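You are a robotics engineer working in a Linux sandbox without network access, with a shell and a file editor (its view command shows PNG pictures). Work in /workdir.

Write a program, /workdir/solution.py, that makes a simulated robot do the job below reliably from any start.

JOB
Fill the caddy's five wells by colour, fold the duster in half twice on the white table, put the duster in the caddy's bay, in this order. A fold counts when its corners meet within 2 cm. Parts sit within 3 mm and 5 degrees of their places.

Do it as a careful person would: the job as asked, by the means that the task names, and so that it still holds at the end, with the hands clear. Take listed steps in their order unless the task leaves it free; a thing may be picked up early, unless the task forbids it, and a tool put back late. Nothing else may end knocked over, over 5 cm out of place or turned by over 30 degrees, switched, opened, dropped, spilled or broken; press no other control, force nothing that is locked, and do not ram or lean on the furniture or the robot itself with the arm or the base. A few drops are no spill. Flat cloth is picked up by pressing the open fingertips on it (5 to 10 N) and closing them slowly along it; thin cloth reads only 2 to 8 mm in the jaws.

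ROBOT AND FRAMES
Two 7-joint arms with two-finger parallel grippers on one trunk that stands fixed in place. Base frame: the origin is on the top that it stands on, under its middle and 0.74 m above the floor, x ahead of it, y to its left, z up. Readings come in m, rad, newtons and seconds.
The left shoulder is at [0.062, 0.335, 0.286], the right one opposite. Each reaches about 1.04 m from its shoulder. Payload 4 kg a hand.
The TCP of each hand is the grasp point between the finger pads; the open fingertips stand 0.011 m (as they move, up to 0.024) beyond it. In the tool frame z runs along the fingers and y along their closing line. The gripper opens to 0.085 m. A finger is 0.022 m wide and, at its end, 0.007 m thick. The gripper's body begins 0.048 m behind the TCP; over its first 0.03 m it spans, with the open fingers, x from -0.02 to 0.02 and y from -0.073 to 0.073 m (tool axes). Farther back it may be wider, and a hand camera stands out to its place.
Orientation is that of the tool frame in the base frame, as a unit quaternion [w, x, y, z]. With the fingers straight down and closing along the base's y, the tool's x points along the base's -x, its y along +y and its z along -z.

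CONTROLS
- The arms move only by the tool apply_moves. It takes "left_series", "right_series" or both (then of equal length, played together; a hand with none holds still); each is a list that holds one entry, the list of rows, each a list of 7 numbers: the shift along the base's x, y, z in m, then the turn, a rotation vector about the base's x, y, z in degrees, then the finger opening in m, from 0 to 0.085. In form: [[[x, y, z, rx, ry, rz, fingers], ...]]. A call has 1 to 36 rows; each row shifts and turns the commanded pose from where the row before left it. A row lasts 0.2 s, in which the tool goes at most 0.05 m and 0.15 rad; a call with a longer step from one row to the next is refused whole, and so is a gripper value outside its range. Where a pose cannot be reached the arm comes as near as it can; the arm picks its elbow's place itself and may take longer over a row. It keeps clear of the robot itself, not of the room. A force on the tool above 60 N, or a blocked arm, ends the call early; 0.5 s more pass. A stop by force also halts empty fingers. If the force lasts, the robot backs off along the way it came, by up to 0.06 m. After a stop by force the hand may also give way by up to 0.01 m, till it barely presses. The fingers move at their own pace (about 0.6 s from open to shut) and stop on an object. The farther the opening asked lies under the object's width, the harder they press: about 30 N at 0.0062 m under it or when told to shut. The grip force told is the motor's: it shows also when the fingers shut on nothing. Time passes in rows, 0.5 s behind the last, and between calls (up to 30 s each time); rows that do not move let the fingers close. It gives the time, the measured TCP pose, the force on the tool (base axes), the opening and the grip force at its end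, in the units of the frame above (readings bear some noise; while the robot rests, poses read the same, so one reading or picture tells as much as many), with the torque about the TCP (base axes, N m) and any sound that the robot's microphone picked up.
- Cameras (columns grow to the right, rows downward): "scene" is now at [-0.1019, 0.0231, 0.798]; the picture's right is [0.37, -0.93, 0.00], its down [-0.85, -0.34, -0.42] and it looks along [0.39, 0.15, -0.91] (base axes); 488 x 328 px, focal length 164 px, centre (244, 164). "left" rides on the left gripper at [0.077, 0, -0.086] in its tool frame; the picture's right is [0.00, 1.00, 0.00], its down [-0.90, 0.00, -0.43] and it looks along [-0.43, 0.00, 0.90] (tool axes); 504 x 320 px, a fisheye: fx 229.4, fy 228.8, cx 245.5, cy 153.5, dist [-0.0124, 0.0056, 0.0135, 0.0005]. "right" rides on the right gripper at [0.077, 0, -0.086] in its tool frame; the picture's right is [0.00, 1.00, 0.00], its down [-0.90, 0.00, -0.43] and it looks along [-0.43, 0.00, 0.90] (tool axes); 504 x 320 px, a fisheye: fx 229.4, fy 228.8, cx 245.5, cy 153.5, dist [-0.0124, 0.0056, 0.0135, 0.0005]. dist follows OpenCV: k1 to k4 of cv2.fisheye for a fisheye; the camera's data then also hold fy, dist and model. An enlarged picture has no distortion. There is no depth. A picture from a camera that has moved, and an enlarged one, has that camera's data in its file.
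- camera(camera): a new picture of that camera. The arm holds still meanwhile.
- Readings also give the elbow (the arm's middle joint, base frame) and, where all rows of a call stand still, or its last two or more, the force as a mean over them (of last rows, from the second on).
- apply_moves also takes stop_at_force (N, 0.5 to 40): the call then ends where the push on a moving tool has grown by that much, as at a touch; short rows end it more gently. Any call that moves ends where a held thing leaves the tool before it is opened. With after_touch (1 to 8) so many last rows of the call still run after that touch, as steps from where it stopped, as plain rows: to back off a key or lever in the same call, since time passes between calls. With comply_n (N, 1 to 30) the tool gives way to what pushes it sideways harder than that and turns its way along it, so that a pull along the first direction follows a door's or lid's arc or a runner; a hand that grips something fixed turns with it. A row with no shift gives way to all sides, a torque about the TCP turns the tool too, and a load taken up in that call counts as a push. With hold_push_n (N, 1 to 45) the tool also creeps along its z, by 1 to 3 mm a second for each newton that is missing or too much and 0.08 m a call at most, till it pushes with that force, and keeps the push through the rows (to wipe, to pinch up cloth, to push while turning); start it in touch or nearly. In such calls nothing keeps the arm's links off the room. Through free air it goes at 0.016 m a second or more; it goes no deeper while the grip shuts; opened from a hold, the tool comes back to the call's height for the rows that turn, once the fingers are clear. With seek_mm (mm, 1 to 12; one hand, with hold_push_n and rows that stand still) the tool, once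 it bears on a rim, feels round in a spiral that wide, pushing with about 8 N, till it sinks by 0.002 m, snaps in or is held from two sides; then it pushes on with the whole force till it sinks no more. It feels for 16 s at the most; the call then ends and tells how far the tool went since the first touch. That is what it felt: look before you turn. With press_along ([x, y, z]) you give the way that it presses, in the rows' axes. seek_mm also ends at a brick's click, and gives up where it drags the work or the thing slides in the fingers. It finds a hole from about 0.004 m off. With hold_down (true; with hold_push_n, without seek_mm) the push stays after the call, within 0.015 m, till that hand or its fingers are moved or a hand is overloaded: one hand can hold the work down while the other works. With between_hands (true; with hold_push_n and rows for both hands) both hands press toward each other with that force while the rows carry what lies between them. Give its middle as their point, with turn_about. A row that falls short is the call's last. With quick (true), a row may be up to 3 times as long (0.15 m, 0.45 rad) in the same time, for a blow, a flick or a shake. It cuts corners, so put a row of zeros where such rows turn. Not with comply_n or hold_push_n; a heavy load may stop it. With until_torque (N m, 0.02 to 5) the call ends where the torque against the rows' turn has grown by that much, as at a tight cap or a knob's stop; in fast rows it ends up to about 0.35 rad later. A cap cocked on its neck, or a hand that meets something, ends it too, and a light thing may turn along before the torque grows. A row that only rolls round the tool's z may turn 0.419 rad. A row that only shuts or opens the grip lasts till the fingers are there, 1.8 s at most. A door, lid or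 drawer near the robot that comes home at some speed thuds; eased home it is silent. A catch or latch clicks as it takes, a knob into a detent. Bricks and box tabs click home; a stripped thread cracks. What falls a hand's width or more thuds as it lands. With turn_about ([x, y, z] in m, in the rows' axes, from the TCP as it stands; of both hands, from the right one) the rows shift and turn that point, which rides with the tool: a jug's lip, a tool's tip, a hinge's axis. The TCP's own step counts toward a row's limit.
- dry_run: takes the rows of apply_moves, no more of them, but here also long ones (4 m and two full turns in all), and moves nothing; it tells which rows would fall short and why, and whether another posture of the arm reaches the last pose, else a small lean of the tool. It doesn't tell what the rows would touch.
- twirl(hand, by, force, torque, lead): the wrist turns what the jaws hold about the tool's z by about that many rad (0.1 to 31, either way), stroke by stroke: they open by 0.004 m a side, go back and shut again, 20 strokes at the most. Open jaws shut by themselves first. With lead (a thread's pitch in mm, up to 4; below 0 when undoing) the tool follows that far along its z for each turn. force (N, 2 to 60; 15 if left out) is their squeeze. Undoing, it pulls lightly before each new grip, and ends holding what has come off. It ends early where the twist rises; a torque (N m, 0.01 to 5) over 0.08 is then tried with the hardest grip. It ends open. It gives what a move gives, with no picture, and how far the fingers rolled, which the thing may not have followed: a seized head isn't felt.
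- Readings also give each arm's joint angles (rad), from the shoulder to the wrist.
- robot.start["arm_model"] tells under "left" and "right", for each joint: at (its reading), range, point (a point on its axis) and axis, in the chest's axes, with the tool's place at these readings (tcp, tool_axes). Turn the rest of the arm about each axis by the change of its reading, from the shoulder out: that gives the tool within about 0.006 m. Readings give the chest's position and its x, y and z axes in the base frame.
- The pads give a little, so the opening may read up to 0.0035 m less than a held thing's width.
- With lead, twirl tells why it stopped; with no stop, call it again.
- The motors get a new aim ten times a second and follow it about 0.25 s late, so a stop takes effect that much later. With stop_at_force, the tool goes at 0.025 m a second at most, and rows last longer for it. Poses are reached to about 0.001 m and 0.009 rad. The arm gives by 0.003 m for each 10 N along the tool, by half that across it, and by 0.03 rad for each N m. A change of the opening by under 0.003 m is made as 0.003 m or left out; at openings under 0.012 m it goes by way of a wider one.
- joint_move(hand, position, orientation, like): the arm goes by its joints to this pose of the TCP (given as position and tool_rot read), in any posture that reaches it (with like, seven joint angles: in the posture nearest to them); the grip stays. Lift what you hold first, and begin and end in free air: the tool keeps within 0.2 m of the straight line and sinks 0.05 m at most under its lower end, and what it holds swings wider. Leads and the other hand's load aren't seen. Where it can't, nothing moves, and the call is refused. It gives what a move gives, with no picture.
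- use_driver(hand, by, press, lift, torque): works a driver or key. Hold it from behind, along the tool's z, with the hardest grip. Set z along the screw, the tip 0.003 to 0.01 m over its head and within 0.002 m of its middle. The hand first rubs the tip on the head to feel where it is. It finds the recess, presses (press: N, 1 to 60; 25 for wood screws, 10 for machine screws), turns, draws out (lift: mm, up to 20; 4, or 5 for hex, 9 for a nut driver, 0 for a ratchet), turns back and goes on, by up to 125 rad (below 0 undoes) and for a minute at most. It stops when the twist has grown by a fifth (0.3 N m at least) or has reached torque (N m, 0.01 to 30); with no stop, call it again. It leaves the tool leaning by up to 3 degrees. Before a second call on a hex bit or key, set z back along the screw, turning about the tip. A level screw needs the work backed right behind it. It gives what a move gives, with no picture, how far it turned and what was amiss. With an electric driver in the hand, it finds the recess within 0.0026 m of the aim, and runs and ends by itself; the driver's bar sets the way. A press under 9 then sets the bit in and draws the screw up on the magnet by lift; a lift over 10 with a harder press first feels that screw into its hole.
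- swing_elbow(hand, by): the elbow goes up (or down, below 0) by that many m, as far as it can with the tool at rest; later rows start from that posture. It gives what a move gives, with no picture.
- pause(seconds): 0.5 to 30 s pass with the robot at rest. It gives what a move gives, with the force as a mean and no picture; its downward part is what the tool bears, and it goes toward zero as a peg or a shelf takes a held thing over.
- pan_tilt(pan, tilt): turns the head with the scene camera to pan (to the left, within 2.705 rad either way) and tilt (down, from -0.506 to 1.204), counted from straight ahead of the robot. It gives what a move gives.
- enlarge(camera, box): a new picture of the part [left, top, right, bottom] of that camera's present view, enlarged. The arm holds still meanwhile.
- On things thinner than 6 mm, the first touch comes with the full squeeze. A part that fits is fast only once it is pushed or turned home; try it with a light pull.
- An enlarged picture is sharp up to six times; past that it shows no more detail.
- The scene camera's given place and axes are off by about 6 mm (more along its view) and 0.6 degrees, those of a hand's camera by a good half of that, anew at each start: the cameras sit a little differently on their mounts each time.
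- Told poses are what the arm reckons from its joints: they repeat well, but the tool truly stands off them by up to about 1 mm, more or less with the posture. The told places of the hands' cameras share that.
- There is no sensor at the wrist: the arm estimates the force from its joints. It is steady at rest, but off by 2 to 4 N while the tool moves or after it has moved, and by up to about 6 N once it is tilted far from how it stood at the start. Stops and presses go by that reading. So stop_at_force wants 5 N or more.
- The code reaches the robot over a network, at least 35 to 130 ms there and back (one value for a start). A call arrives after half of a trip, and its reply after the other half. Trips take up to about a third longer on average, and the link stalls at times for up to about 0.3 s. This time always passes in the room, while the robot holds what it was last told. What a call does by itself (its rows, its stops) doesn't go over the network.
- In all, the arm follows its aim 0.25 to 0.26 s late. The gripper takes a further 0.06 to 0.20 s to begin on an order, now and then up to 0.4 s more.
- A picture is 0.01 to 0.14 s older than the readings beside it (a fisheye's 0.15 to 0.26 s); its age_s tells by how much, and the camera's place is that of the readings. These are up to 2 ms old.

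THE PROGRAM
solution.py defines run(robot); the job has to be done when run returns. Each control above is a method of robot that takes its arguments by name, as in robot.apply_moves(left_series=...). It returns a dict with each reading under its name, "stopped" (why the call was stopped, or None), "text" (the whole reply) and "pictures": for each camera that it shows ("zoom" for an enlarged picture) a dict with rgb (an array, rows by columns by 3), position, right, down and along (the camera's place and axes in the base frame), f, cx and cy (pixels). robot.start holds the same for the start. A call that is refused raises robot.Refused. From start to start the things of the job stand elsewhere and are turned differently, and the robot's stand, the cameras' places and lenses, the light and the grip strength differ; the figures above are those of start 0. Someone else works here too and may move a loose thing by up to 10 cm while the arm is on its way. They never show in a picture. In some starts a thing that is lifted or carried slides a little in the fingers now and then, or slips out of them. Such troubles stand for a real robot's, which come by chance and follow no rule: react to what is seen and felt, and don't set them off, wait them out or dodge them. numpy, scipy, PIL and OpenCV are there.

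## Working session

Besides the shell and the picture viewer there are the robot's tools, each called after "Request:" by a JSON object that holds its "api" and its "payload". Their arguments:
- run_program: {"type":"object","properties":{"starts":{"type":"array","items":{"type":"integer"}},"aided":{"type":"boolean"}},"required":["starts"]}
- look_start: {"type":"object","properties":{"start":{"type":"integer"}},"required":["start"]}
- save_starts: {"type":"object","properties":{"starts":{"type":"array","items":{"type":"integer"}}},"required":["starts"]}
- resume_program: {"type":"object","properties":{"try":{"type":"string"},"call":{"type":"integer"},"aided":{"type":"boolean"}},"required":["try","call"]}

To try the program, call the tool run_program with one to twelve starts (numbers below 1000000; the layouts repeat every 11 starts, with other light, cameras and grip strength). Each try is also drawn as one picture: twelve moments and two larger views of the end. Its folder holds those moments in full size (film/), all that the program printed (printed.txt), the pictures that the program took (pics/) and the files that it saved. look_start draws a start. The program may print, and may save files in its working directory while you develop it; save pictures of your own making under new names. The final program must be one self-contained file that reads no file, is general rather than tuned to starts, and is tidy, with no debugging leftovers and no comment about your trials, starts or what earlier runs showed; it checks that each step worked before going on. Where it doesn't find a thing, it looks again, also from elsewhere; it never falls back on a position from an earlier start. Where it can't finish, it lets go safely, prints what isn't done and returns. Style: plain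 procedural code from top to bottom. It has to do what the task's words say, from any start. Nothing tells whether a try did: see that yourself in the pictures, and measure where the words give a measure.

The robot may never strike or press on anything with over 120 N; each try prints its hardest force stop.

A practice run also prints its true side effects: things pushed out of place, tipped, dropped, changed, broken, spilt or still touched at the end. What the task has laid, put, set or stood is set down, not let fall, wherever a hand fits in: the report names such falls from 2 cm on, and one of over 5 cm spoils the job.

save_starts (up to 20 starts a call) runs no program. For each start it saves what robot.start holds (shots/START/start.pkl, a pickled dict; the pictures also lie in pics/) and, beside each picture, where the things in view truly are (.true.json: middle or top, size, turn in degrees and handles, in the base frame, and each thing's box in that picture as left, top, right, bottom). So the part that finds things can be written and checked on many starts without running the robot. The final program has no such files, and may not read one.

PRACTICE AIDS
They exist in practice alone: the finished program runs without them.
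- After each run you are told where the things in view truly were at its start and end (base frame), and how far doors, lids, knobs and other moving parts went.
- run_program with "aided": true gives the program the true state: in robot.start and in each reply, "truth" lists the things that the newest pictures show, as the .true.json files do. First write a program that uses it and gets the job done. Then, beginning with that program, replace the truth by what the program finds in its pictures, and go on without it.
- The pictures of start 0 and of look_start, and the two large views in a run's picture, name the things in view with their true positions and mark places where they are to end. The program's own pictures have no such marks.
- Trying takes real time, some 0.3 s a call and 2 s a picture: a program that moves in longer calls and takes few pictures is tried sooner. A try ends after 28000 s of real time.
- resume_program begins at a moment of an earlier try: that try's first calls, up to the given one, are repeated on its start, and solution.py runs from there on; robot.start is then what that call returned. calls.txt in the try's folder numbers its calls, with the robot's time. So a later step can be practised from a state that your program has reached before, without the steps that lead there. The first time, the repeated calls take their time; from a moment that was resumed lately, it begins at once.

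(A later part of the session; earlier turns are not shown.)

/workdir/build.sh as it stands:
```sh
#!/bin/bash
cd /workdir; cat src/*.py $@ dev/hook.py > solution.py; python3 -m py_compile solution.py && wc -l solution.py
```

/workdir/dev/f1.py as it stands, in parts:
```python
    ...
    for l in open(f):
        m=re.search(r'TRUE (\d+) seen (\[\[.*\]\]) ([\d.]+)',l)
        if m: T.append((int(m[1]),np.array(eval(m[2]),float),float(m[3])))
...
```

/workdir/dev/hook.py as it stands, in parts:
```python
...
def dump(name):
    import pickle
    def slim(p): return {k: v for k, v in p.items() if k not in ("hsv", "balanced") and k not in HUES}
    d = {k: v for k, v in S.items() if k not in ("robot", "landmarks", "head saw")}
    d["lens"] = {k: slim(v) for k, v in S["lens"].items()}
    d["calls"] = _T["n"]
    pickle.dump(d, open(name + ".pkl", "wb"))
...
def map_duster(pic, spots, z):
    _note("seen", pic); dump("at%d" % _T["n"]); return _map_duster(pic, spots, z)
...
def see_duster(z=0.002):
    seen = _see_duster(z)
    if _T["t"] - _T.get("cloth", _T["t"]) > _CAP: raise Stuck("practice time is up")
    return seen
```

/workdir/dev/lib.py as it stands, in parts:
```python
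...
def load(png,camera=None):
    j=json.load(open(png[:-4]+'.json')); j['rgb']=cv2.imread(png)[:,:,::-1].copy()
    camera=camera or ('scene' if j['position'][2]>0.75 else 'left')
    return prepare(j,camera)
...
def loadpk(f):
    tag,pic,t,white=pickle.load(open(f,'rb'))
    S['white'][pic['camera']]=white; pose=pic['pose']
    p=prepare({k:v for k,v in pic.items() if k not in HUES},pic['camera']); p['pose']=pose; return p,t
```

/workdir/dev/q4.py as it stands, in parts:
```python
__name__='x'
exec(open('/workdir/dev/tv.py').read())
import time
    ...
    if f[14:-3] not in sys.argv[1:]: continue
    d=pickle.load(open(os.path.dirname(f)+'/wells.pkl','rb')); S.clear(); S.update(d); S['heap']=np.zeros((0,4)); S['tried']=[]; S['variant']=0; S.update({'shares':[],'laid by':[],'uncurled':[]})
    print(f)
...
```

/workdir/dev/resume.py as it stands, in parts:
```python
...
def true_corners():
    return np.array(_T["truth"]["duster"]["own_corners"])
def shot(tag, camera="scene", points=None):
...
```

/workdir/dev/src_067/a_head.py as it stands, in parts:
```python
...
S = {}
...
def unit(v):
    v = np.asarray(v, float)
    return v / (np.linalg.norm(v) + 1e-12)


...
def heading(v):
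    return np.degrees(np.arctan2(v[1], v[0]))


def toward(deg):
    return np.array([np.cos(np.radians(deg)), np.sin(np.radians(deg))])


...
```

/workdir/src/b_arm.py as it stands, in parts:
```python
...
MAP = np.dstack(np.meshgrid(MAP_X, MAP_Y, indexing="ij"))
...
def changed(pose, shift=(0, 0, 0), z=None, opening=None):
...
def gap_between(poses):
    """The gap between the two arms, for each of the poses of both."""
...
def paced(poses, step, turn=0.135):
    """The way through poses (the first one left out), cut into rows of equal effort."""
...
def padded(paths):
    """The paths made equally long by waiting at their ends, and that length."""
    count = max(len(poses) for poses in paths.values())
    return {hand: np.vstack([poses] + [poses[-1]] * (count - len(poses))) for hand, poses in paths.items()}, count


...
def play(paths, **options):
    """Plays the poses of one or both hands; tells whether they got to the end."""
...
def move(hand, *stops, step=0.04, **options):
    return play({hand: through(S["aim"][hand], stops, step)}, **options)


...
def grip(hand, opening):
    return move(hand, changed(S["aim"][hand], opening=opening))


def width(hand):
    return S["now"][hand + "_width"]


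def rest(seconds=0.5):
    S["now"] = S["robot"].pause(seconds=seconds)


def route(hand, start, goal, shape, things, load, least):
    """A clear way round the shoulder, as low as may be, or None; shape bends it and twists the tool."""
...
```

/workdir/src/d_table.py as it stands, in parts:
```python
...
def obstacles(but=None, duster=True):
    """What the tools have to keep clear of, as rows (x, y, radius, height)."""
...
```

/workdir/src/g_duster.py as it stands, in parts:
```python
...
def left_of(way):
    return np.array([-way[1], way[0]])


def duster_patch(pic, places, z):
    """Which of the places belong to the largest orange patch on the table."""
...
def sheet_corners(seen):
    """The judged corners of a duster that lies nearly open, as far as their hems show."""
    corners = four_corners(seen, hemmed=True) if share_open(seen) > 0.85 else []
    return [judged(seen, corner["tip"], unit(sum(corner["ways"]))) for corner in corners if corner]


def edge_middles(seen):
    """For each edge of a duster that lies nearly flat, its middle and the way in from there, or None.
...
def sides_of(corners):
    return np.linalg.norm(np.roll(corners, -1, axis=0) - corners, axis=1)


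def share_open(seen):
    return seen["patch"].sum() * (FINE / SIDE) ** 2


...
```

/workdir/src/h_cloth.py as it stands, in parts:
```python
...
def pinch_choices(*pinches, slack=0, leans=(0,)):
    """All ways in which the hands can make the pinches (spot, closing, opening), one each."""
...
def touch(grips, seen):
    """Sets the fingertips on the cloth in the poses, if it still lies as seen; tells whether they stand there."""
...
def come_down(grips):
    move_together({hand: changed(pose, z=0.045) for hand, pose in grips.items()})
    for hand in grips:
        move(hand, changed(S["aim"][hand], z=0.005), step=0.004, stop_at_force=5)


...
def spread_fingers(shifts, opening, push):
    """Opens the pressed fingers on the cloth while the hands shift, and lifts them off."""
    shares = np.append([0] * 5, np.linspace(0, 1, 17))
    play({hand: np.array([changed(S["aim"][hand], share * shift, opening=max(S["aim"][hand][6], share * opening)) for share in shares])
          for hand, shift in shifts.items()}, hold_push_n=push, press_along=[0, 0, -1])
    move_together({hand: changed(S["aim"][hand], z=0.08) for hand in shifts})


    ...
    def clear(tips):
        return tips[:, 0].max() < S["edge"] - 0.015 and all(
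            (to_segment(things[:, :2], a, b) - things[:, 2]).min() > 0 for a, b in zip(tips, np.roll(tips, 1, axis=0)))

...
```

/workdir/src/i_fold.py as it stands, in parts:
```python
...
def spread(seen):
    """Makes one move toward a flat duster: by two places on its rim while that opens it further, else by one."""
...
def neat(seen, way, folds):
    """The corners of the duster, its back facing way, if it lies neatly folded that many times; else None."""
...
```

```bash
cd /workdir; cat dev/tv.py | head -40; cat > dev/t5.py <<'E'
__name__='x'
exec(open('/workdir/dev/tv.py').read())
import re
def trace(*a): pass
cases=[]
for f in sorted(glob.glob('/workdir/runs/072*/log.txt')):
    L=open(f).read().split('\n')
    for i,l in enumerate(L):
        if '] sites' in l:
            nxt=next((m for m in L[i+1:] if 'pinched' in m or 'TRUE' in m),'')
            call=int(l[1:].split()[0])
            cases.append((os.path.dirname(f),call,'TRUE' in nxt,max(int(re.search(r'TRUE (\d+)',m)[1]) for m in L[:i] if 'TRUE' in m)))
print(len(cases),sum(c[2] for c in cases))
rec={}
def pinch(grips,seen,push=7,drifts=None): rec['grips']=grips; return False
def let_go(*a,**k): pass
def move_together(*a,**k): pass
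out=[]
for d,call,bad,k in cases:
    if not bad: continue
    S.clear(); S.update(pickle.load(open(f'{d}/at{call}.pkl','rb')))
    p,t=loadpk(f'{d}/s{k:02d}.pk'); spots=MAP[duster_patch(p,MAP,0.002)]
    seen=map_duster(p,spots,0.002); rec.clear(); spread(seen)
    g={h:changed(q,z=0.085) for h,q in rec['grips'].items()}; things=obstacles(duster=False)
    ways={h:route(h,S['aim'][h],q,(0,0,0),things,0.0,0.1) for h,q in g.items()}
    print(d[-7:],k,{h:q[:6].round(2).tolist() for h,q in g.items()},'gap',gap_between(g).round(3) if len(g)>1 else None,{h:w is not None for h,w in ways.items()},end=' ')
    if len(g)==2 and all(w is not None for w in ways.values()): print('joint',gap_between(padded({h:paced(w,0.042) for h,w in ways.items()})[0]).min().round(3),end='')
    print(); out.append((dict(S),rec['grips']))
pickle.dump(out,open('/tmp/touch.pkl','wb'))
E
python3 dev/t5.py
```

```text
exec(open('/workdir/dev/lib.py').read())
S['edge']=0.6
def draw(seen,t,cs,label,size=380):
    p=seen['pic']; mid=seen['places'][seen['patch']].mean(0)
    places=square(mid,0.22,0.44/size)
    im=np.dstack([from_above(p,p['balanced'][...,k],places,0.002) for k in range(3)]); im=(np.clip(im,0,1)*255).astype(np.uint8).copy()
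    px=lambda q: tuple(int(round(v)) for v in ((np.asarray(q)[:2]-places[0,0])/(0.44/size))[::-1])
    for k,q in enumerate(t.get('own_corners',[])): cv2.circle(im,px(q),6,(0,140,0),1); cv2.putText(im,str(k),(px(q)[0]+6,px(q)[1]+12),0,0.4,(0,120,0),1)
    for c in cs or []:
        cv2.line(im,px(c['tip']),px(c['tip']+c['inward']*c['depth']),(0,0,255),1); cv2.putText(im,'%d'%(c['clear']*100),px(c['tip']-0.012*c['inward']),0,0.4,(0,0,255),1)
    cv2.putText(im,label,(3,14),0,0.45,(0,0,0),1)
    return im
if __name__=='__main__':
    ims=[]; d=sys.argv[2]
    for k in range(int(sys.argv[3]),int(sys.argv[4])+1):
        p,t=loadpk('/workdir/runs/%s/s%02d.pk'%(d,k))
        spots=MAP[duster_patch(p,MAP,0.002)]
        if len(spots)<50: continue
        seen=map_duster(p,spots,0.002); cs=[c for c in find_corners(seen) if c['clear']>0.6]
        ims.append(draw(seen,t,cs,'%d %.2f'%(k,t.get('lies_open',0))))
    save('m',grid(ims,int(sys.argv[1])))
186 22
start13 6 {'left': [0.43, 0.23, 0.08, 70.74, 0.0, 0.0], 'right': [0.23, 0.22, 0.08, 54.09, 0.0, 0.0]} gap [0.032] {'left': True, 'right': False} 
start13 11 {'left': [0.29, 0.07, 0.08, -207.0, 0.0, 0.0], 'right': [0.2, -0.11, 0.08, 153.0, -10.0, 0.0]} gap [0.068] {'left': True, 'right': True} joint 0.068
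start16 13 {'left': [0.3, 0.11, 0.08, -111.85, 0.0, 0.0], 'right': [0.14, 0.11, 0.08, 225.0, 0.0, 0.0]} gap [0.048] {'left': True, 'right': True} joint -0.047
start16 14 {'left': [0.3, 0.09, 0.08, -82.62, 0.0, 0.0], 'right': [0.15, 0.12, 0.08, 70.0, 0.0, 0.0]} gap [0.029] {'left': True, 'right': True} joint -0.046
start16 15 {'left': [0.3, 0.1, 0.08, -91.53, 0.0, 0.0], 'right': [0.14, 0.11, 0.08, 225.0, 0.0, 0.0]} gap [0.044] {'left': True, 'right': True} joint -0.05
start16 16 {'left': [0.3, 0.09, 0.08, -62.58, 0.0, 0.0], 'right': [0.15, 0.12, 0.08, 70.0, 0.0, 0.0]} gap [0.038] {'left': True, 'right': True} joint -0.048
start16 17 {'left': [0.3, 0.09, 0.08, -62.48, 0.0, 0.0], 'right': [0.14, 0.11, 0.08, 225.0, 0.0, 0.0]} gap [0.048] {'left': True, 'right': True} joint -0.041
start16 23 {'left': [0.38, 0.12, 0.08, -95.57, 0.0, 0.0], 'right': [0.21, 0.11, 0.08, 123.18, 0.0, 0.0]} gap [0.05] {'left': True, 'right': True} joint -0.031
start16 24 {'left': [0.38, 0.11, 0.08, -75.11, 0.0, 0.0], 'right': [0.21, 0.11, 0.08, 123.33, 0.0, 0.0]} gap [0.052] {'left': True, 'right': True} joint -0.033
start16 25 {'left': [0.38, 0.12, 0.08, -95.58, 0.0, 0.0], 'right': [0.21, 0.1, 0.08, 87.28, 0.0, 0.0]} gap [0.038] {'left': True, 'right': True} joint 0.002
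start16 26 {'left': [0.38, 0.1, 0.08, -50.02, 0.0, 0.0], 'right': [0.21, 0.11, 0.08, 123.31, 0.0, 0.0]} gap [0.055] {'left': True, 'right': True} joint -0.036
start16 27 {'left': [0.38, 0.11, 0.08, -75.43, 0.0, 0.0], 'right': [0.21, 0.1, 0.08, 86.82, 0.0, 0.0]} gap [0.035] {'left': True, 'right': True} joint -0.029
start16 28 {'left': [0.38, 0.1, 0.08, -51.01, 0.0, 0.0], 'right': [0.21, 0.1, 0.08, 86.74, 0.0, 0.0]} gap [0.051] {'left': True, 'right': True} joint -0.042
start17 16 {'left': [0.29, 0.21, 0.08, -76.41, 10.0, 0.0], 'right': [0.09, 0.14, 0.08, 75.77, 0.0, 0.0]} gap [0.062] {'left': True, 'right': True} joint -0.027
start17 17 {'left': [0.29, 0.21, 0.08, -75.55, 10.0, 0.0], 'right': [0.09, 0.15, 0.08, 100.73, 0.0, 0.0]} gap [0.051] {'left': True, 'right': True} joint -0.025
start17 18 {'left': [0.29, 0.21, 0.08, -75.34, 10.0, 0.0], 'right': [0.08, 0.13, 0.08, 53.71, 0.0, 0.0]} gap [0.063] {'left': True, 'right': True} joint -0.035
start17 19 {'left': [0.29, 0.21, 0.08, -55.91, 10.0, 0.0], 'right': [0.09, 0.14, 0.08, 77.32, 0.0, 0.0]} gap [0.063] {'left': True, 'right': True} joint -0.029
start17 20 {'left': [0.3, 0.2, 0.08, -30.71, 10.0, 0.0], 'right': [0.09, 0.14, 0.08, 75.36, 0.0, 0.0]} gap [0.066] {'left': True, 'right': True} joint -0.015
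start17 21 {'left': [0.29, 0.21, 0.08, -55.37, 10.0, 0.0], 'right': [0.09, 0.15, 0.08, 99.84, 0.0, 0.0]} gap [0.052] {'left': True, 'right': True} joint -0.026
start19 15 {'right': [0.51, 0.1, 0.08, 101.0, 0.0, 0.0], 'left': [0.31, 0.07, 0.08, -79.0, 0.0, 0.0]} gap [0.032] {'right': False, 'left': True} 
start23 5 {'left': [0.38, 0.13, 0.08, -93.47, 0.0, 0.0], 'right': [0.18, 0.13, 0.08, 70.0, 0.0, 0.0]} gap [0.072] {'left': True, 'right': True} joint -0.001
start23 6 {'left': [0.38, 0.12, 0.08, -71.95, 0.0, 0.0], 'right': [0.18, 0.13, 0.08, 70.0, 0.0, 0.0]} gap [0.069] {'left': True, 'right': True} joint -0.032
```

```bash
cd /workdir; cp -r src dev/src_072; cat dev/ed.py; cat dev/lib.py | head -40; cat > dev/f2.py <<'E'
__name__='x'
exec(open('/workdir/dev/tv.py').read())
import re
def trace(*a): pass
np.set_printoptions(precision=0,suppress=True,linewidth=200)
for f in sorted(glob.glob('/workdir/runs/0[67]*/s*.pk')):
    p,t=loadpk(f)
    if t.get('lies_open',0)<0.925: continue
    d=pickle.load(open(os.path.dirname(f)+'/wells.pkl','rb')) if os.path.exists(os.path.dirname(f)+'/wells.pkl') else None
    if d is None: continue
    S.update(d)
    spots=MAP[duster_patch(p,MAP,0.002)]; seen=map_duster(p,spots,0.002); own=sheet_corners(seen)
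    if len(own)<4: continue
    tips=np.array([c['tip'] for c in own]); tc=np.array(t['own_corners']); tc=tc[np.argmin(np.linalg.norm(tips[:,None]-tc[:,:2],axis=2),axis=1)]
    dg=lambda q: np.linalg.norm(q[:2,:2]-q[2:,:2],axis=1)*1000
    mids=edge_middles(seen)
    off=[round(1000*(m['spot']-(tc[k,:2]+tc[k-3,:2])/2)@unit(tc[k-3,:2]-tc[k,:2])) if m else None for k,m in enumerate(mids)]
    print(f[14:-3],t['lies_open'],round(share_open(seen),2),''.join(c['lies'][0] for c in own),'z',tc[:,2]*1000,'sides',sides_of(tips)*1000,sides_of(tc[:,:2])*1000,'diag',dg(tips),dg(tc),'mid',off,'bias',(tips-tc[:,:2]).mean(0)*1000)
E
python3 dev/f2.py
```

```text
def sub(path, old, new, count=1):
    path='/workdir/src/'+path if '/' not in path else path
    s=open(path).read()
    assert s.count(old)>=1, (path, old[:60])
    open(path,'w').write(s.replace(old,new,count))
def between(path, a, b, new):
    path='/workdir/src/'+path if '/' not in path else path
    s=open(path).read(); i=s.index(a); j=s.index(b,i) if b else len(s)
    open(path,'w').write(s[:i]+new+s[j:])
B,G,H,I,F,Z='b_arm.py','g_duster.py','h_cloth.py','i_fold.py','f_wells.py','z_run.py'
import json,glob,pickle,os,sys
for f in sorted(glob.glob('/workdir/src/*.py')): exec(compile(open(f).read(),f,'exec'))
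def reset():
    S['mount']={c:np.zeros(6) for c in ('left','right','scene')}; S['white']={}
reset()
def load(png,camera=None):
    j=json.load(open(png[:-4]+'.json')); j['rgb']=cv2.imread(png)[:,:,::-1].copy()
    camera=camera or ('scene' if j['position'][2]>0.75 else 'left')
    return prepare(j,camera)
def save(name,im):
    if im.dtype!=np.uint8: im=(np.clip(im,0,1)*255).astype(np.uint8)
    cv2.imwrite('/workdir/pics/'+name+'.png',im[:,:,::-1] if im.ndim==3 else im)
def grid(ims,cols):
    H=max(i.shape[0] for i in ims);W=max(i.shape[1] for i in ims)
    cols=min(cols,len(ims));rows=(len(ims)+cols-1)//cols
    m=np.zeros((rows*H,cols*W,3),np.uint8)
    for k,i in enumerate(ims):
        if i.dtype!=np.uint8: i=(np.clip(i,0,1)*255).astype(np.uint8)
        if i.ndim==2: i=np.dstack([i]*3)
        r,c=divmod(k,cols);m[r*H:r*H+i.shape[0],c*W:c*W+i.shape[1]]=i
    return m
def trace(*a): pass
def loadpk(f):
    tag,pic,t,white=pickle.load(open(f,'rb'))
    S['white'][pic['camera']]=white; pose=pic['pose']
    p=prepare({k:v for k,v in pic.items() if k not in HUES},pic['camera']); p['pose']=pose; return p,t
065_start0/s06 0.97 0.99 frfr z [ 4. 18.  7.  1.] sides [310. 308. 292. 306.] [287. 289. 295. 288.] diag [437. 423.] [434. 384.] mid [9, -11, -6, -10] bias [ 8. -2.]
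065_start0/s07 0.98 0.99 frff z [ 4. 18.  7.  4.] sides [303. 306. 303. 306.] [281. 288. 303. 304.] diag [434. 427.] [433. 398.] mid [9, -11, -4, None] bias [ 8. -5.]
065_start2/s12 0.96 0.99 ffff z [ 8. 10.  3. 10.] sides [306. 307. 303. 312.] [302. 306. 296. 302.] diag [434. 434.] [424. 429.] mid [-1, -1, -6, -1] bias [3. 1.]
065_start2/s32 0.96 0.99 fffr z [12. 12. 11.  1.] sides [312. 309. 298. 305.] [297. 298. 285. 280.] diag [441. 424.] [434. 384.] mid [4, -2, 2, -13] bias [-3.  5.]
065_start2/s33 0.96 0.99 fffr z [12. 12. 11.  1.] sides [312. 309. 298. 305.] [297. 298. 285. 280.] diag [441. 424.] [434. 384.] mid [4, -2, 2, -13] bias [-3.  5.]
065_start4/s44 0.93 0.94 hrff z [ 7.  9. 19.  1.] sides [304. 298. 298. 299.] [275. 305. 280. 274.] diag [429. 419.] [380. 421.] mid [-12, 4, 2, 19] bias [-9. -8.]
065_start4/s45 0.93 0.94 hrff z [ 7.  9. 19.  1.] sides [304. 298. 298. 301.] [275. 305. 280. 274.] diag [430. 419.] [380. 421.] mid [-12, 3, 2, 20] bias [-9. -8.]
065_start6/s20 0.97 0.98 rfff z [20.  1. 13.  8.] sides [308. 301. 303. 309.] [303. 297. 292. 301.] diag [418. 444.] [401. 441.] mid [-5, -1, -1, 3] bias [-2. -3.]
065_start6/s21 0.97 0.98 rfff z [19.  1. 13.  5.] sides [307. 309. 303. 296.] [302. 304. 298. 294.] diag [424. 435.] [407. 439.] mid [-7, 2, -4, 3] bias [-1. -1.]
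065_start8/s11 0.94 0.98 rrff z [12.  1.  1.  1.] sides [310. 310. 297. 307.] [262. 291. 296. 268.] diag [421. 444.] [350. 434.] mid [-16, 2, 0, 17] bias [-10. -10.]
065_start8/s12 0.97 1.0 rfff z [12.  1.  2.  1.] sides [308. 309. 314. 314.] [263. 299. 316. 275.] diag [431. 449.] [366. 443.] mid [-15, -1, 0, 17] bias [ -9. -11.]
065_start8/s13 0.97 1.0 rfff z [12.  1.  2.  1.] sides [308. 309. 314. 314.] [263. 299. 316. 275.] diag [432. 449.] [366. 443.] mid [-15, -1, 0, 17] bias [-10. -12.]
067_start1/s08 0.94 0.97 ffrf z [ 1. 16. 17.  2.] sides [305. 307. 286. 280.] [303. 296. 285. 286.] diag [412. 419.] [409. 419.] mid [4, -1, None, None] bias [7. 1.]
067_start1/s09 0.97 1.0 ffff z [ 1. 17. 22.  2.] sides [301. 304. 307. 298.] [300. 291. 297. 306.] diag [428. 427.] [420. 425.] mid [3, -2, -10, -1] bias [ 6. -0.]
067_start11/s05 0.93 0.94 hfrf z [ 1.  4. 22.  3.] sides [309. 310. 304. 270.] [304. 294. 290. 252.] diag [433. 410.] [393. 413.] mid [-4, None, -7, -15] bias [2. 5.]
067_start11/s07 0.94 0.96 ffff z [11.  6. 17.  4.] sides [303. 304. 288. 305.] [300. 304. 287. 298.] diag [439. 409.] [422. 418.] mid [-1, 8, -12, None] bias [0. 0.]
072_start12/s06 0.93 0.99 ffff z [2. 1. 1. 1.] sides [315. 314. 290. 311.] [315. 314. 281. 303.] diag [421. 449.] [413. 444.] mid [-1, 2, None, -4] bias [1. 3.]
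072_start12/s07 0.94 1.0 ffff z [2. 1. 1. 1.] sides [311. 313. 292. 318.] [312. 312. 288. 309.] diag [420. 452.] [413. 449.] mid [-1, 1, None, -3] bias [1. 3.]
072_start12/s18 0.94 1.0 fhfh z [1. 1. 6. 1.] sides [308. 316. 311. 310.] [287. 294. 267. 253.] diag [448. 432.] [436. 333.] mid [7, -1, 15, -23] bias [-9. 14.]
072_start14/s15 0.93 0.97 rfff z [12.  1.  3.  1.] sides [301. 300. 302. 305.] [291. 290. 306. 287.] diag [413. 441.] [388. 441.] mid [-5, 1, -1, 9] bias [-2. -4.]
072_start14/s16 0.97 0.99 rfff z [18.  3.  4.  1.] sides [309. 306. 308. 302.] [306. 306. 307. 286.] diag [428. 438.] [412. 440.] mid [-2, -2, -5, None] bias [ 1. -5.]
072_start14/s17 0.96 0.98 rfff z [18.  2.  4.  1.] sides [295. 307. 312. 296.] [302. 306. 310. 276.] diag [416. 439.] [404. 439.] mid [-3, -3, -4, None] bias [ 2. -7.]
072_start14/s18 0.97 0.99 rfff z [15.  3.  4.  1.] sides [305. 308. 312. 299.] [303. 308. 310. 282.] diag [427. 438.] [410. 440.] mid [-2, -2, -5, None] bias [ 1. -6.]
072_start14/s19 0.96 0.98 rfff z [15.  2.  4.  1.] sides [304. 306. 309. 301.] [303. 305. 308. 287.] diag [426. 437.] [408. 442.] mid [-1, -2, -6, None] bias [ 1. -6.]
072_start17/s06 0.94 1.0 ffhf z [5. 1. 1. 1.] sides [296. 312. 324. 317.] [292. 248. 292. 312.] diag [444. 438.] [370. 434.] mid [-1, 34, -2, -4] bias [10. 19.]
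072_start17/s07 0.96 1.02 ffff z [ 5.  1. 14.  1.] sides [304. 305. 309. 313.] [303. 305. 305. 306.] diag [433. 439.] [425. 437.] mid [0, 3, -2, None] bias [1. 2.]
072_start17/s08 0.98 1.03 ffff z [ 5.  1. 10.  1.] sides [309. 310. 314. 312.] [310. 314. 311. 306.] diag [439. 441.] [434. 443.] mid [-1, 6, 0, None] bias [-0.  3.]
072_start17/s25 0.95 1.0 ffff z [ 1. 22.  5.  8.] sides [307. 295. 313. 309.] [292. 291. 305. 307.] diag [446. 419.] [444. 399.] mid [6, None, 1, -3] bias [2. 0.]
072_start17/s26 0.96 1.01 frff z [1. 9. 4. 8.] sides [311. 300. 309. 312.] [301. 290. 303. 312.] diag [446. 425.] [446. 405.] mid [5, -3, 1, -4] bias [2. 1.]
072_start17/s28 0.93 0.96 ffrr z [8. 1. 9. 1.] sides [310. 310. 272. 283.] [310. 300. 292. 243.] diag [429. 400.] [400. 409.] mid [-1, 9, None, None] bias [13. 11.]
072_start20/s08 0.94 0.97 rfff z [1. 1. 1. 1.] sides [304. 304. 300. 290.] [304. 313. 298. 296.] diag [406. 440.] [412. 443.] mid [-2, None, -4, None] bias [1. 0.]
072_start20/s09 0.97 1.0 ffff z [1. 1. 1. 1.] sides [309. 303. 307. 307.] [306. 312. 304. 311.] diag [429. 438.] [430. 442.] mid [-3, -2, -4, -2] bias [ 1. -0.]
072_start20/s10 0.98 1.01 ffff z [1. 1. 1. 1.] sides [312. 308. 311. 307.] [310. 316. 312. 311.] diag [432. 443.] [437. 447.] mid [-2, -1, -2, -2] bias [-0.  1.]
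072_start20/s22 0.93 0.97 fffh z [ 1. 13.  9.  1.] sides [305. 310. 297. 313.] [300. 306. 269. 253.] diag [435. 431.] [438. 351.] mid [3, -1, 15, -26] bias [-9. 15.]
072_start20/s23 0.93 0.96 fffr z [ 1. 13.  8.  5.] sides [302. 310. 286. 293.] [296. 307. 289. 294.] diag [437. 405.] [440. 398.] mid [None, 0, 17, -5] bias [-0. -1.]
072_start20/s24 0.96 0.98 ffff z [ 1. 13.  9.  2.] sides [307. 305. 296. 294.] [304. 306. 295. 295.] diag [433. 417.] [436. 412.] mid [5, -1, 10, -4] bias [ 1. -2.]
072_start20/s25 0.97 0.99 ffff z [ 1. 13.  8.  2.] sides [306. 308. 298. 301.] [305. 308. 306. 303.] diag [434. 423.] [443. 421.] mid [7, 0, 0, -4] bias [3. 0.]
```

```bash
cd /workdir; cat > dev/f3.py <<'E'
__name__='x'
exec(open('/workdir/dev/tv.py').read())
np.set_printoptions(precision=1,suppress=True,linewidth=200)
R=[]
for f in sorted(glob.glob('/workdir/runs/07[2-9]*/s*.pk')+glob.glob('/workdir/runs/067*/s*.pk')):
    p,t=loadpk(f)
    if t.get('lies_open',0)<0.88: continue
    S.update(pickle.load(open(os.path.dirname(f)+'/wells.pkl','rb')))
    spots=MAP[duster_patch(p,MAP,0.002)]; seen=map_duster(p,spots,0.002); tc=np.array(t['own_corners']); cam=p['pose'][0]
    row=[]
    for c in seen['corners']:
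        if c['clear']<0.9: continue
        app=cam[:2]+(tc[:,:2]-cam[:2])*((cam[2]-0.002)/(cam[2]-tc[:,2]))[:,None]
        k=np.argmin(np.linalg.norm(app-c['tip'],axis=1)); e=(c['tip']-app[k])*1000
        if np.linalg.norm(e)<15: row.append((e,c['inward'],tc[k,2]*1000))
    if len(row)>=3:
        m=np.mean([r[0] for r in row],0)
        print(f[14:-3],'mean',m,[(int(z),round(float(e@i),1),round(float(e@left_of(i)),1)) for e,i,z in row])
        R+=[(z,e@i,e@left_of(i),*(e-m)) for e,i,z in row]
R=np.array(R); 
for a,b in((0,3),(3,9),(9,30)): r=R[(R[:,0]>=a)&(R[:,0]<b)]; print(a,b,len(r),r.mean(0),r.std(0))
E
python3 dev/f3.py | tail -32
```

```text
072_start14/s16 mean [ 0.9 -0.8] [(1, 0.8, -1.1), (3, -2.2, -0.4), (4, -0.9, 0.7)]
072_start14/s17 mean [ 0.5 -1.2] [(1, 1.5, -1.8), (2, -2.1, -0.0), (4, -0.3, 0.0)]
072_start14/s18 mean [ 0.6 -0.8] [(1, 1.5, -1.8), (3, -0.8, -0.5), (4, -1.0, 0.7)]
072_start14/s19 mean [ 0.8 -0.9] [(1, 2.2, -2.5), (2, -1.4, -0.7), (4, -1.7, 0.0)]
072_start14/s20 mean [ 0.9 -1.1] [(2, -1.4, -0.7), (1, -1.2, 0.1), (1, -1.6, 2.1)]
072_start17/s06 mean [-1.8  2.4] [(5, -2.9, 3.1), (1, -5.6, 1.0), (1, 0.2, -3.1)]
072_start17/s07 mean [-3.8  3.1] [(5, -2.5, 6.2), (1, -4.9, -1.1), (1, 0.2, -0.3), (14, -1.6, -7.9)]
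072_start17/s08 mean [-2.7  2.5] [(1, -4.2, -0.4), (5, -2.2, 2.4), (1, 3.0, -1.7), (10, -0.3, -5.4)]
072_start17/s23 mean [-4.8  4.1] [(7, -9.4, -0.1), (10, 4.7, 0.6), (9, -0.8, -4.6)]
072_start17/s25 mean [-2.8  2.9] [(1, -2.0, 2.5), (8, -8.1, -3.4), (22, -1.6, -4.7), (5, -2.0, -6.2)]
072_start17/s26 mean [-5.2  4.4] [(1, -1.3, 4.6), (8, -8.1, -3.4), (4, -4.2, -7.0)]
072_start17/s27 mean [-4.4  3.5] [(9, -8.5, -2.3), (1, -1.3, 6.0), (5, -1.7, -2.5)]
072_start20/s08 mean [0.3 0.7] [(1, -0.6, -1.0), (1, 0.1, -0.3), (1, 0.1, -3.2)]
072_start20/s09 mean [-0.2  0.2] [(1, -1.3, 4.6), (1, -0.6, -1.0), (1, 0.1, -1.8), (1, -0.6, 3.9)]
072_start20/s10 mean [-1.2  0.2] [(1, -1.3, 4.6), (1, -0.6, -1.0), (1, 0.1, -1.8), (1, 2.2, 1.1)]
072_start20/s20 mean [-3.5 -1.2] [(9, 4.1, -2.5), (13, 0.7, 3.2), (1, -2.7, 1.7)]
072_start20/s21 mean [-2.5 -0.3] [(12, 1.5, -0.5), (11, 4.3, -2.1), (1, -2.7, 0.3)]
072_start20/s22 mean [-2.8 -0.3] [(13, 1.5, 2.1), (9, 4.0, -4.1), (1, -0.6, -0.4)]
072_start20/s23 mean [-2.2 -0.6] [(13, 1.5, 2.1), (8, 3.3, -2.2), (1, -0.6, -0.4)]
072_start20/s24 mean [-1.  -0.9] [(9, 3.2, -0.3), (13, 2.0, 2.8), (1, -2.0, -1.8), (2, -0.4, 2.7)]
072_start20/s25 mean [-0.7  0.8] [(1, 3.7, -0.3), (2, -0.7, 1.4), (13, 1.9, 1.3), (8, 3.3, -2.1)]
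072_start22/s05 mean [0.9 0.7] [(11, -1.2, -3.1), (1, -1.8, -0.7), (1, -6.2, -0.4)]
072_start22/s06 mean [1.7 1.5] [(1, -1.8, -0.7), (11, -2.0, 0.7), (1, -5.5, 0.4)]
072_start22/s07 mean [2.1 1.9] [(1, -1.0, -1.3), (11, -2.3, 2.1), (1, -4.8, 1.1)]
072_start22/s08 mean [0.7 1.3] [(1, -1.8, -0.7), (11, -2.1, 0.7), (1, -2.8, -1.1)]
072_start22/s09 mean [2.1 1.9] [(1, -1.0, -1.3), (1, -5.5, 0.4), (11, -1.5, 1.5)]
072_start22/s10 mean [0.  1.2] [(8, -1.0, -0.2), (2, -0.7, 0.5), (1, -3.5, -1.8)]
072_start22/s11 mean [-0.4  1.2] [(10, -1.9, -2.0), (1, -0.5, -0.5), (1, -3.5, -1.8)]
072_start22/s18 mean [-0.2  1.3] [(2, -2.1, -1.4), (2, -1.4, -3.5), (1, -2.4, 3.7)]
0 3 78 [ 1.2 -1.6 -0.2  0.6 -0.1] [0.4 2.5 1.9 2.1 2. ]
3 9 25 [ 5.3 -2.  -0.9 -0.7  0.4] [1.7 3.3 2.9 2.2 1.9]
9 30 29 [13.3 -0.1 -0.8 -1.   0. ] [4.6 2.8 3.4 2.1 1.9]
```

```bash
cd /workdir; cat dev/resume.py dev/rb.sh dev/c4.py; grep -n "def brief" -A12 dev/c2.py; cat dev/states.txt
```

```text
# ---- practice only: go on from a saved state
def restore(robot):
    import glob, pickle
    for f in ["/workdir/runs/" + r for r in open("/workdir/dev/states.txt").read().split()]:
        try: d = pickle.load(open(f, "rb"))
        except Exception: continue
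        n = d.get("now")
        if n and abs(n["time_s"] - robot.start["time_s"]) < 4 and all(np.allclose(n[h + "_position"], robot.start[h + "_position"], atol=0.002) for h in HANDS):
            S.clear(); S.update(d); S["robot"] = robot; S["now"] = robot.start
            _T["n"] = d["calls"]; trace("restored", f)
            return
    raise RuntimeError("no state at %s" % robot.start["time_s"])
def run(robot):
    restore(robot)
    try:
        experiment()
    except Stuck as trouble:
        print("Not done:", trouble)
def true_corners():
    return np.array(_T["truth"]["duster"]["own_corners"])
def shot(tag, camera="scene", points=None):
    if points is None and camera == "scene": points = [[x, y, 0] for x in (0.03, 0.5) for y in (-0.33, 0.33)]
    pic = look(camera, points)
    _T["k"] = _T.get("k", 0) + 1
    cv2.imwrite("s%02d_%s.png" % (_T["k"], tag), pic["rgb"][:, :, ::-1])
    t = _T["truth"].get("duster", {})
    trace("shot", _T["k"], tag, t.get("own_corners"), t.get("lies_open"), t.get("top_z"))
    import pickle
    pickle.dump((tag, {k: v for k, v in pic.items() if k not in ("hsv", "balanced")}, t, S["white"].get(camera)), open("s%02d.pk" % _T["k"], "wb"))
    return pic
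def adopt(robot, f):
    import pickle
    d = pickle.load(open("/workdir/runs/" + f + "/end.pkl", "rb"))
    S.clear(); S.update(d); S["robot"] = robot; S["now"] = robot.start
    rest()
    for h in HANDS:
        S["aim"][h] = make_pose((0, 0), 0, 0, opening=S["now"][h + "_width"] if S["now"][h + "_width"] > 0.012 and S["now"][h + "_grip_force"] < 5 else 0.0); resync(h)
def run(robot):
    names = open("/workdir/dev/states.txt").read().split()
    if names[0] == "adopt": adopt(robot, names[1])
    else: restore(robot)
    try:
        experiment()
    except Stuck as trouble:
        print("Not done:", trouble)
#!/bin/bash
cd /workdir; ./build.sh dev/resume.py dev/c4.py; sed -i 's/folds, laid, push = 0, None, 15/folds, laid, push = S["first"]/' solution.py
python3 - <<'P'
s=open('/workdir/solution.py').read()
s=s.replace('_CAP = 1100','_CAP = %s'%__import__('json').load(open('/workdir/dev/P.json')).get('cap',200)); open('/workdir/solution.py','w').write(s)
P
def experiment():
    import json
    P = json.load(open("/workdir/dev/P.json")); trace(P)
    S["heap"] = np.zeros((0, 4)); S["uncurled"] = []
    if P.get("uncurl"):
        seen = see_duster(0.005)
        treat(seen, open_corners(seen, neat(seen, toward(P["way"]), 1)), uncurl)
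    S["first"] = (P["folds"], {"way": toward(P["way"]), "closed": P.get("closed", 0)} if P["folds"] else None, 15)
    fold_duster()
2:def brief(tag, camera="scene"):
3-    pic = look(camera, [[x, y, 0] for x in (0.1, 0.5) for y in (-0.25, 0.25)] if camera == "scene" else None)
4-    _T["k"] = _T.get("k", 0) + 1
5-    cv2.imwrite("s%02d_%s.png" % (_T["k"], tag), pic["rgb"][:, :, ::-1])
6-    c = np.array(_T["truth"]["duster"]["own_corners"]); d = np.linalg.norm(c[:, None] - c, axis=2)
7-    trace("shot", _T["k"], tag, (c * 1000).round().astype(int).tolist(), np.sort(d[np.triu_indices(4, 1)] * 1000).round().astype(int).tolist(), [width(h) for h in HANDS])
8-def close_on(grips, push, steps=7):
9-    shares = [1, 1, *np.linspace(1, 0.25, steps), 0]
10-    play({hand: np.array([changed(S["aim"][hand], opening=pose[6] * share) for share in shares]) for hand, pose in grips.items()}, hold_push_n=push, press_along=[0, 0, -1])
11-    if any(S["aim"][hand][6] > 0 for hand in grips) or S["now"]["stopped"]:
12-        play({hand: np.array([changed(S["aim"][hand], opening=o) for o in (min(width(hand), 0.015), 0)]) for hand in grips}, hold_push_n=push, press_along=[0, 0, -1])
13-    rest()
14-    trace("pinched", [(hand, round(float(measured(hand)[2]), 4), width(hand)) for hand in grips])
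067_start1/at410.pkl
```

```bash
cd /workdir; cat dev/P.json; cat > dev/c5.py <<'E'
def pairs():
    c = true_corners(); d = np.linalg.norm(c[:, None] - c, axis=2)
    return np.sort(d[np.triu_indices(4, 1)] * 1000).round().astype(int).tolist()
def close_on(grips, push, steps):
    shares = [1, 1, *np.linspace(1, 0.012 / max(p[6] for p in grips.values()), steps)[1:], 0]
    play({hand: np.array([changed(S["aim"][hand], opening=pose[6] * share) for share in shares]) for hand, pose in grips.items()}, hold_push_n=push, press_along=[0, 0, -1])
    if any(S["aim"][hand][6] > 0 for hand in grips) or S["now"]["stopped"]:
        play({hand: np.array([changed(S["aim"][hand], opening=o) for o in (min(width(hand), 0.015), 0)]) for hand in grips}, hold_push_n=push, press_along=[0, 0, -1])
    rest()
def experiment():
    import json
    P = json.load(open("/workdir/dev/P.json")); trace(P)
    S["heap"] = np.zeros((0, 4))
    seen = see_duster(0.005); corners = neat(seen, toward(P["way"]), 1)
    back, front = (corners[0] + corners[1]) / 2, (corners[2] + corners[3]) / 2
    out, along = unit(back - front), unit(corners[1] - corners[0] + corners[2] - corners[3])
    for off, opening, push, steps in P["trials"]:
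        choices = pinch_choices((back - 0.0095 * out + off * along, heading(along), opening), (front + 0.017 * out + off * along, heading(along), opening), leans=(8,))
        if not choices: trace("none"); continue
        grips = min(choices, key=effort); B = list(grips)[1]
        if not touch(grips, None): trace("no touch"); continue
        close_on(grips, push, steps); shot("pinched", B)
        trace("RES", off, opening, push, steps, [round(width(h) * 1e4) for h in grips], pairs()[:4])
        wide = opening
        propped = {h: changed(S["aim"][h], opening=0.034) for h in grips if width(h) > P["strut"]}
        if propped:
            move_together({h: changed(p, z=0.032, opening=0.0) for h, p in propped.items()}, {h: changed(p, z=0.034) for h, p in propped.items()}, {h: changed(p, z=0.034) for h, p in propped.items()})
            for h in propped: move(h, changed(S["aim"][h], z=0.005), step=0.004, stop_at_force=5)
            close_on(propped, push, 5); shot("bite", B); wide = 0.085
            trace("RES bite", [round(width(h) * 1e4) for h in grips], pairs()[:4])
        move_together({h: changed(S["aim"][h], z=0.06) for h in grips}); rest(); shot("up", B)
        trace("RES up", [round(width(h) * 1e4) for h in grips], pairs()[:4])
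        move_together({h: changed(S["aim"][h], z=0.032) for h in grips}, step=0.01)
        spread_fingers({h: np.zeros(2) for h in grips}, 0.085, 9)
        for h in grips: grip(h, 0.004)
        come_down({h: S["aim"][h] for h in grips})
        spread_fingers({h: np.zeros(2) for h in grips}, 0.085, 9)
        shot("after", B); trace("RES after", pairs()[:4])
E
python3 - <<'E'
import json
P=json.load(open('/workdir/dev/P.json'))
P.update(strut=0.0075,trials=[[0,0.085,15,12],[0.06,0.05,25,12],[-0.06,0.085,25,20],[0.03,0.05,15,6],[-0.03,0.085,8,12],[0.08,0.085,15,12]])
json.dump(P,open('/workdir/dev/P.json','w'))
E
./build.sh dev/resume.py dev/c5.py
```

```text
{"uncurl":1,"way":180,"folds":1,"cap":150}
2600 solution.py
```

Request:
{"api": "resume_program", "payload": {"try": "067_start1", "call": 410, "aided": true}}

```text
start 1: the program ran to its end; ended at 913 s after 119 calls; force stops 0; side effects: none; picture: runs/073_start1/film.png
truly, at the start (base frame, m): glue stick middle [0.164, -0.013, 0.046], turned -62.0 degrees; oil bottle middle [0.273, -0.199, 0.044], turned -73.0 degrees; nozzle tube middle [0.386, 0.027, 0.031], turned 91.0 degrees; paste bottle middle [0.239, -0.145, 0.035], turned 139.0 degrees; grease pot middle [0.345, -0.156, 0.025], turned 98.0 degrees; duster middle [0.313, 0.157, 0.023], its own corners [[0.365, 0.163, 0.001], [0.3, 0.26, 0.001], [0.365, 0.179, 0.041], [0.243, 0.056, 0.001]], 20% lying open; white table top [0.14, 0.2, 0.0], turned -90.0 degrees; caddy's bay top [0.322, 0.525, 0.004], turned -90.0 degrees; care caddy middle [0.29, 0.525, 0.011], turned 90.0 degrees
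truly, at the end (base frame, m): glue stick middle [0.188, 0.442, 0.05], turned 55.0 degrees; oil bottle middle [0.187, 0.484, 0.048], turned 100.0 degrees; nozzle tube middle [0.188, 0.527, 0.035], turned -137.0 degrees; paste bottle middle [0.188, 0.566, 0.039], turned -63.0 degrees; grease pot middle [0.189, 0.613, 0.029], turned -113.0 degrees; duster middle [0.321, 0.022, 0.006], its own corners [[0.39, -0.088, 0.01], [0.396, 0.131, 0.024], [0.407, 0.145, 0.002], [0.381, -0.101, 0.001]], 40% lying open; white table top [0.14, 0.2, 0.0], turned -90.0 degrees; caddy's bay top [0.325, 0.528, 0.004], turned -91.0 degrees
```

```bash
cd /workdir; grep -E "RES|none|no touch|END|STOP" runs/073*/log.txt | cut -c1-200
```

```text
[422 705s] RES 0 0.085 15 12 [38, 38] [18, 33, 210, 221]
[425 707s] RES up [38, 38] [17, 34, 212, 222]
[436 729s] RES after [17, 28, 286, 296]
[444 745s] RES 0.06 0.05 25 12 [64, 61] [13, 29, 245, 255]
[447 747s] RES up [35, 48] [13, 29, 242, 249]
[458 792s] RES after [20, 27, 275, 288]
[458 792s] no touch
[466 803s] RES 0.03 0.05 15 6 [61, 70] [30, 38, 227, 245]
[469 805s] RES up [51, 67] [29, 39, 218, 235]
[480 827s] RES after [27, 29, 277, 294]
[488 840s] RES -0.03 0.085 8 12 [35, 45] [29, 32, 198, 221]
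[491 842s] RES up [35, 38] [28, 31, 189, 210]
[502 864s] RES after [27, 28, 275, 290]
[510 878s] RES 0.08 0.085 15 12 [131, 70] [24, 29, 208, 224]
[515 889s] RES bite [67, 67] [23, 28, 208, 224]
[518 891s] RES up [64, 64] [29, 34, 210, 215]
[529 913s] RES after [18, 28, 220, 234]
[529 913s] END wall 497.1132 cpu 2.8067
```

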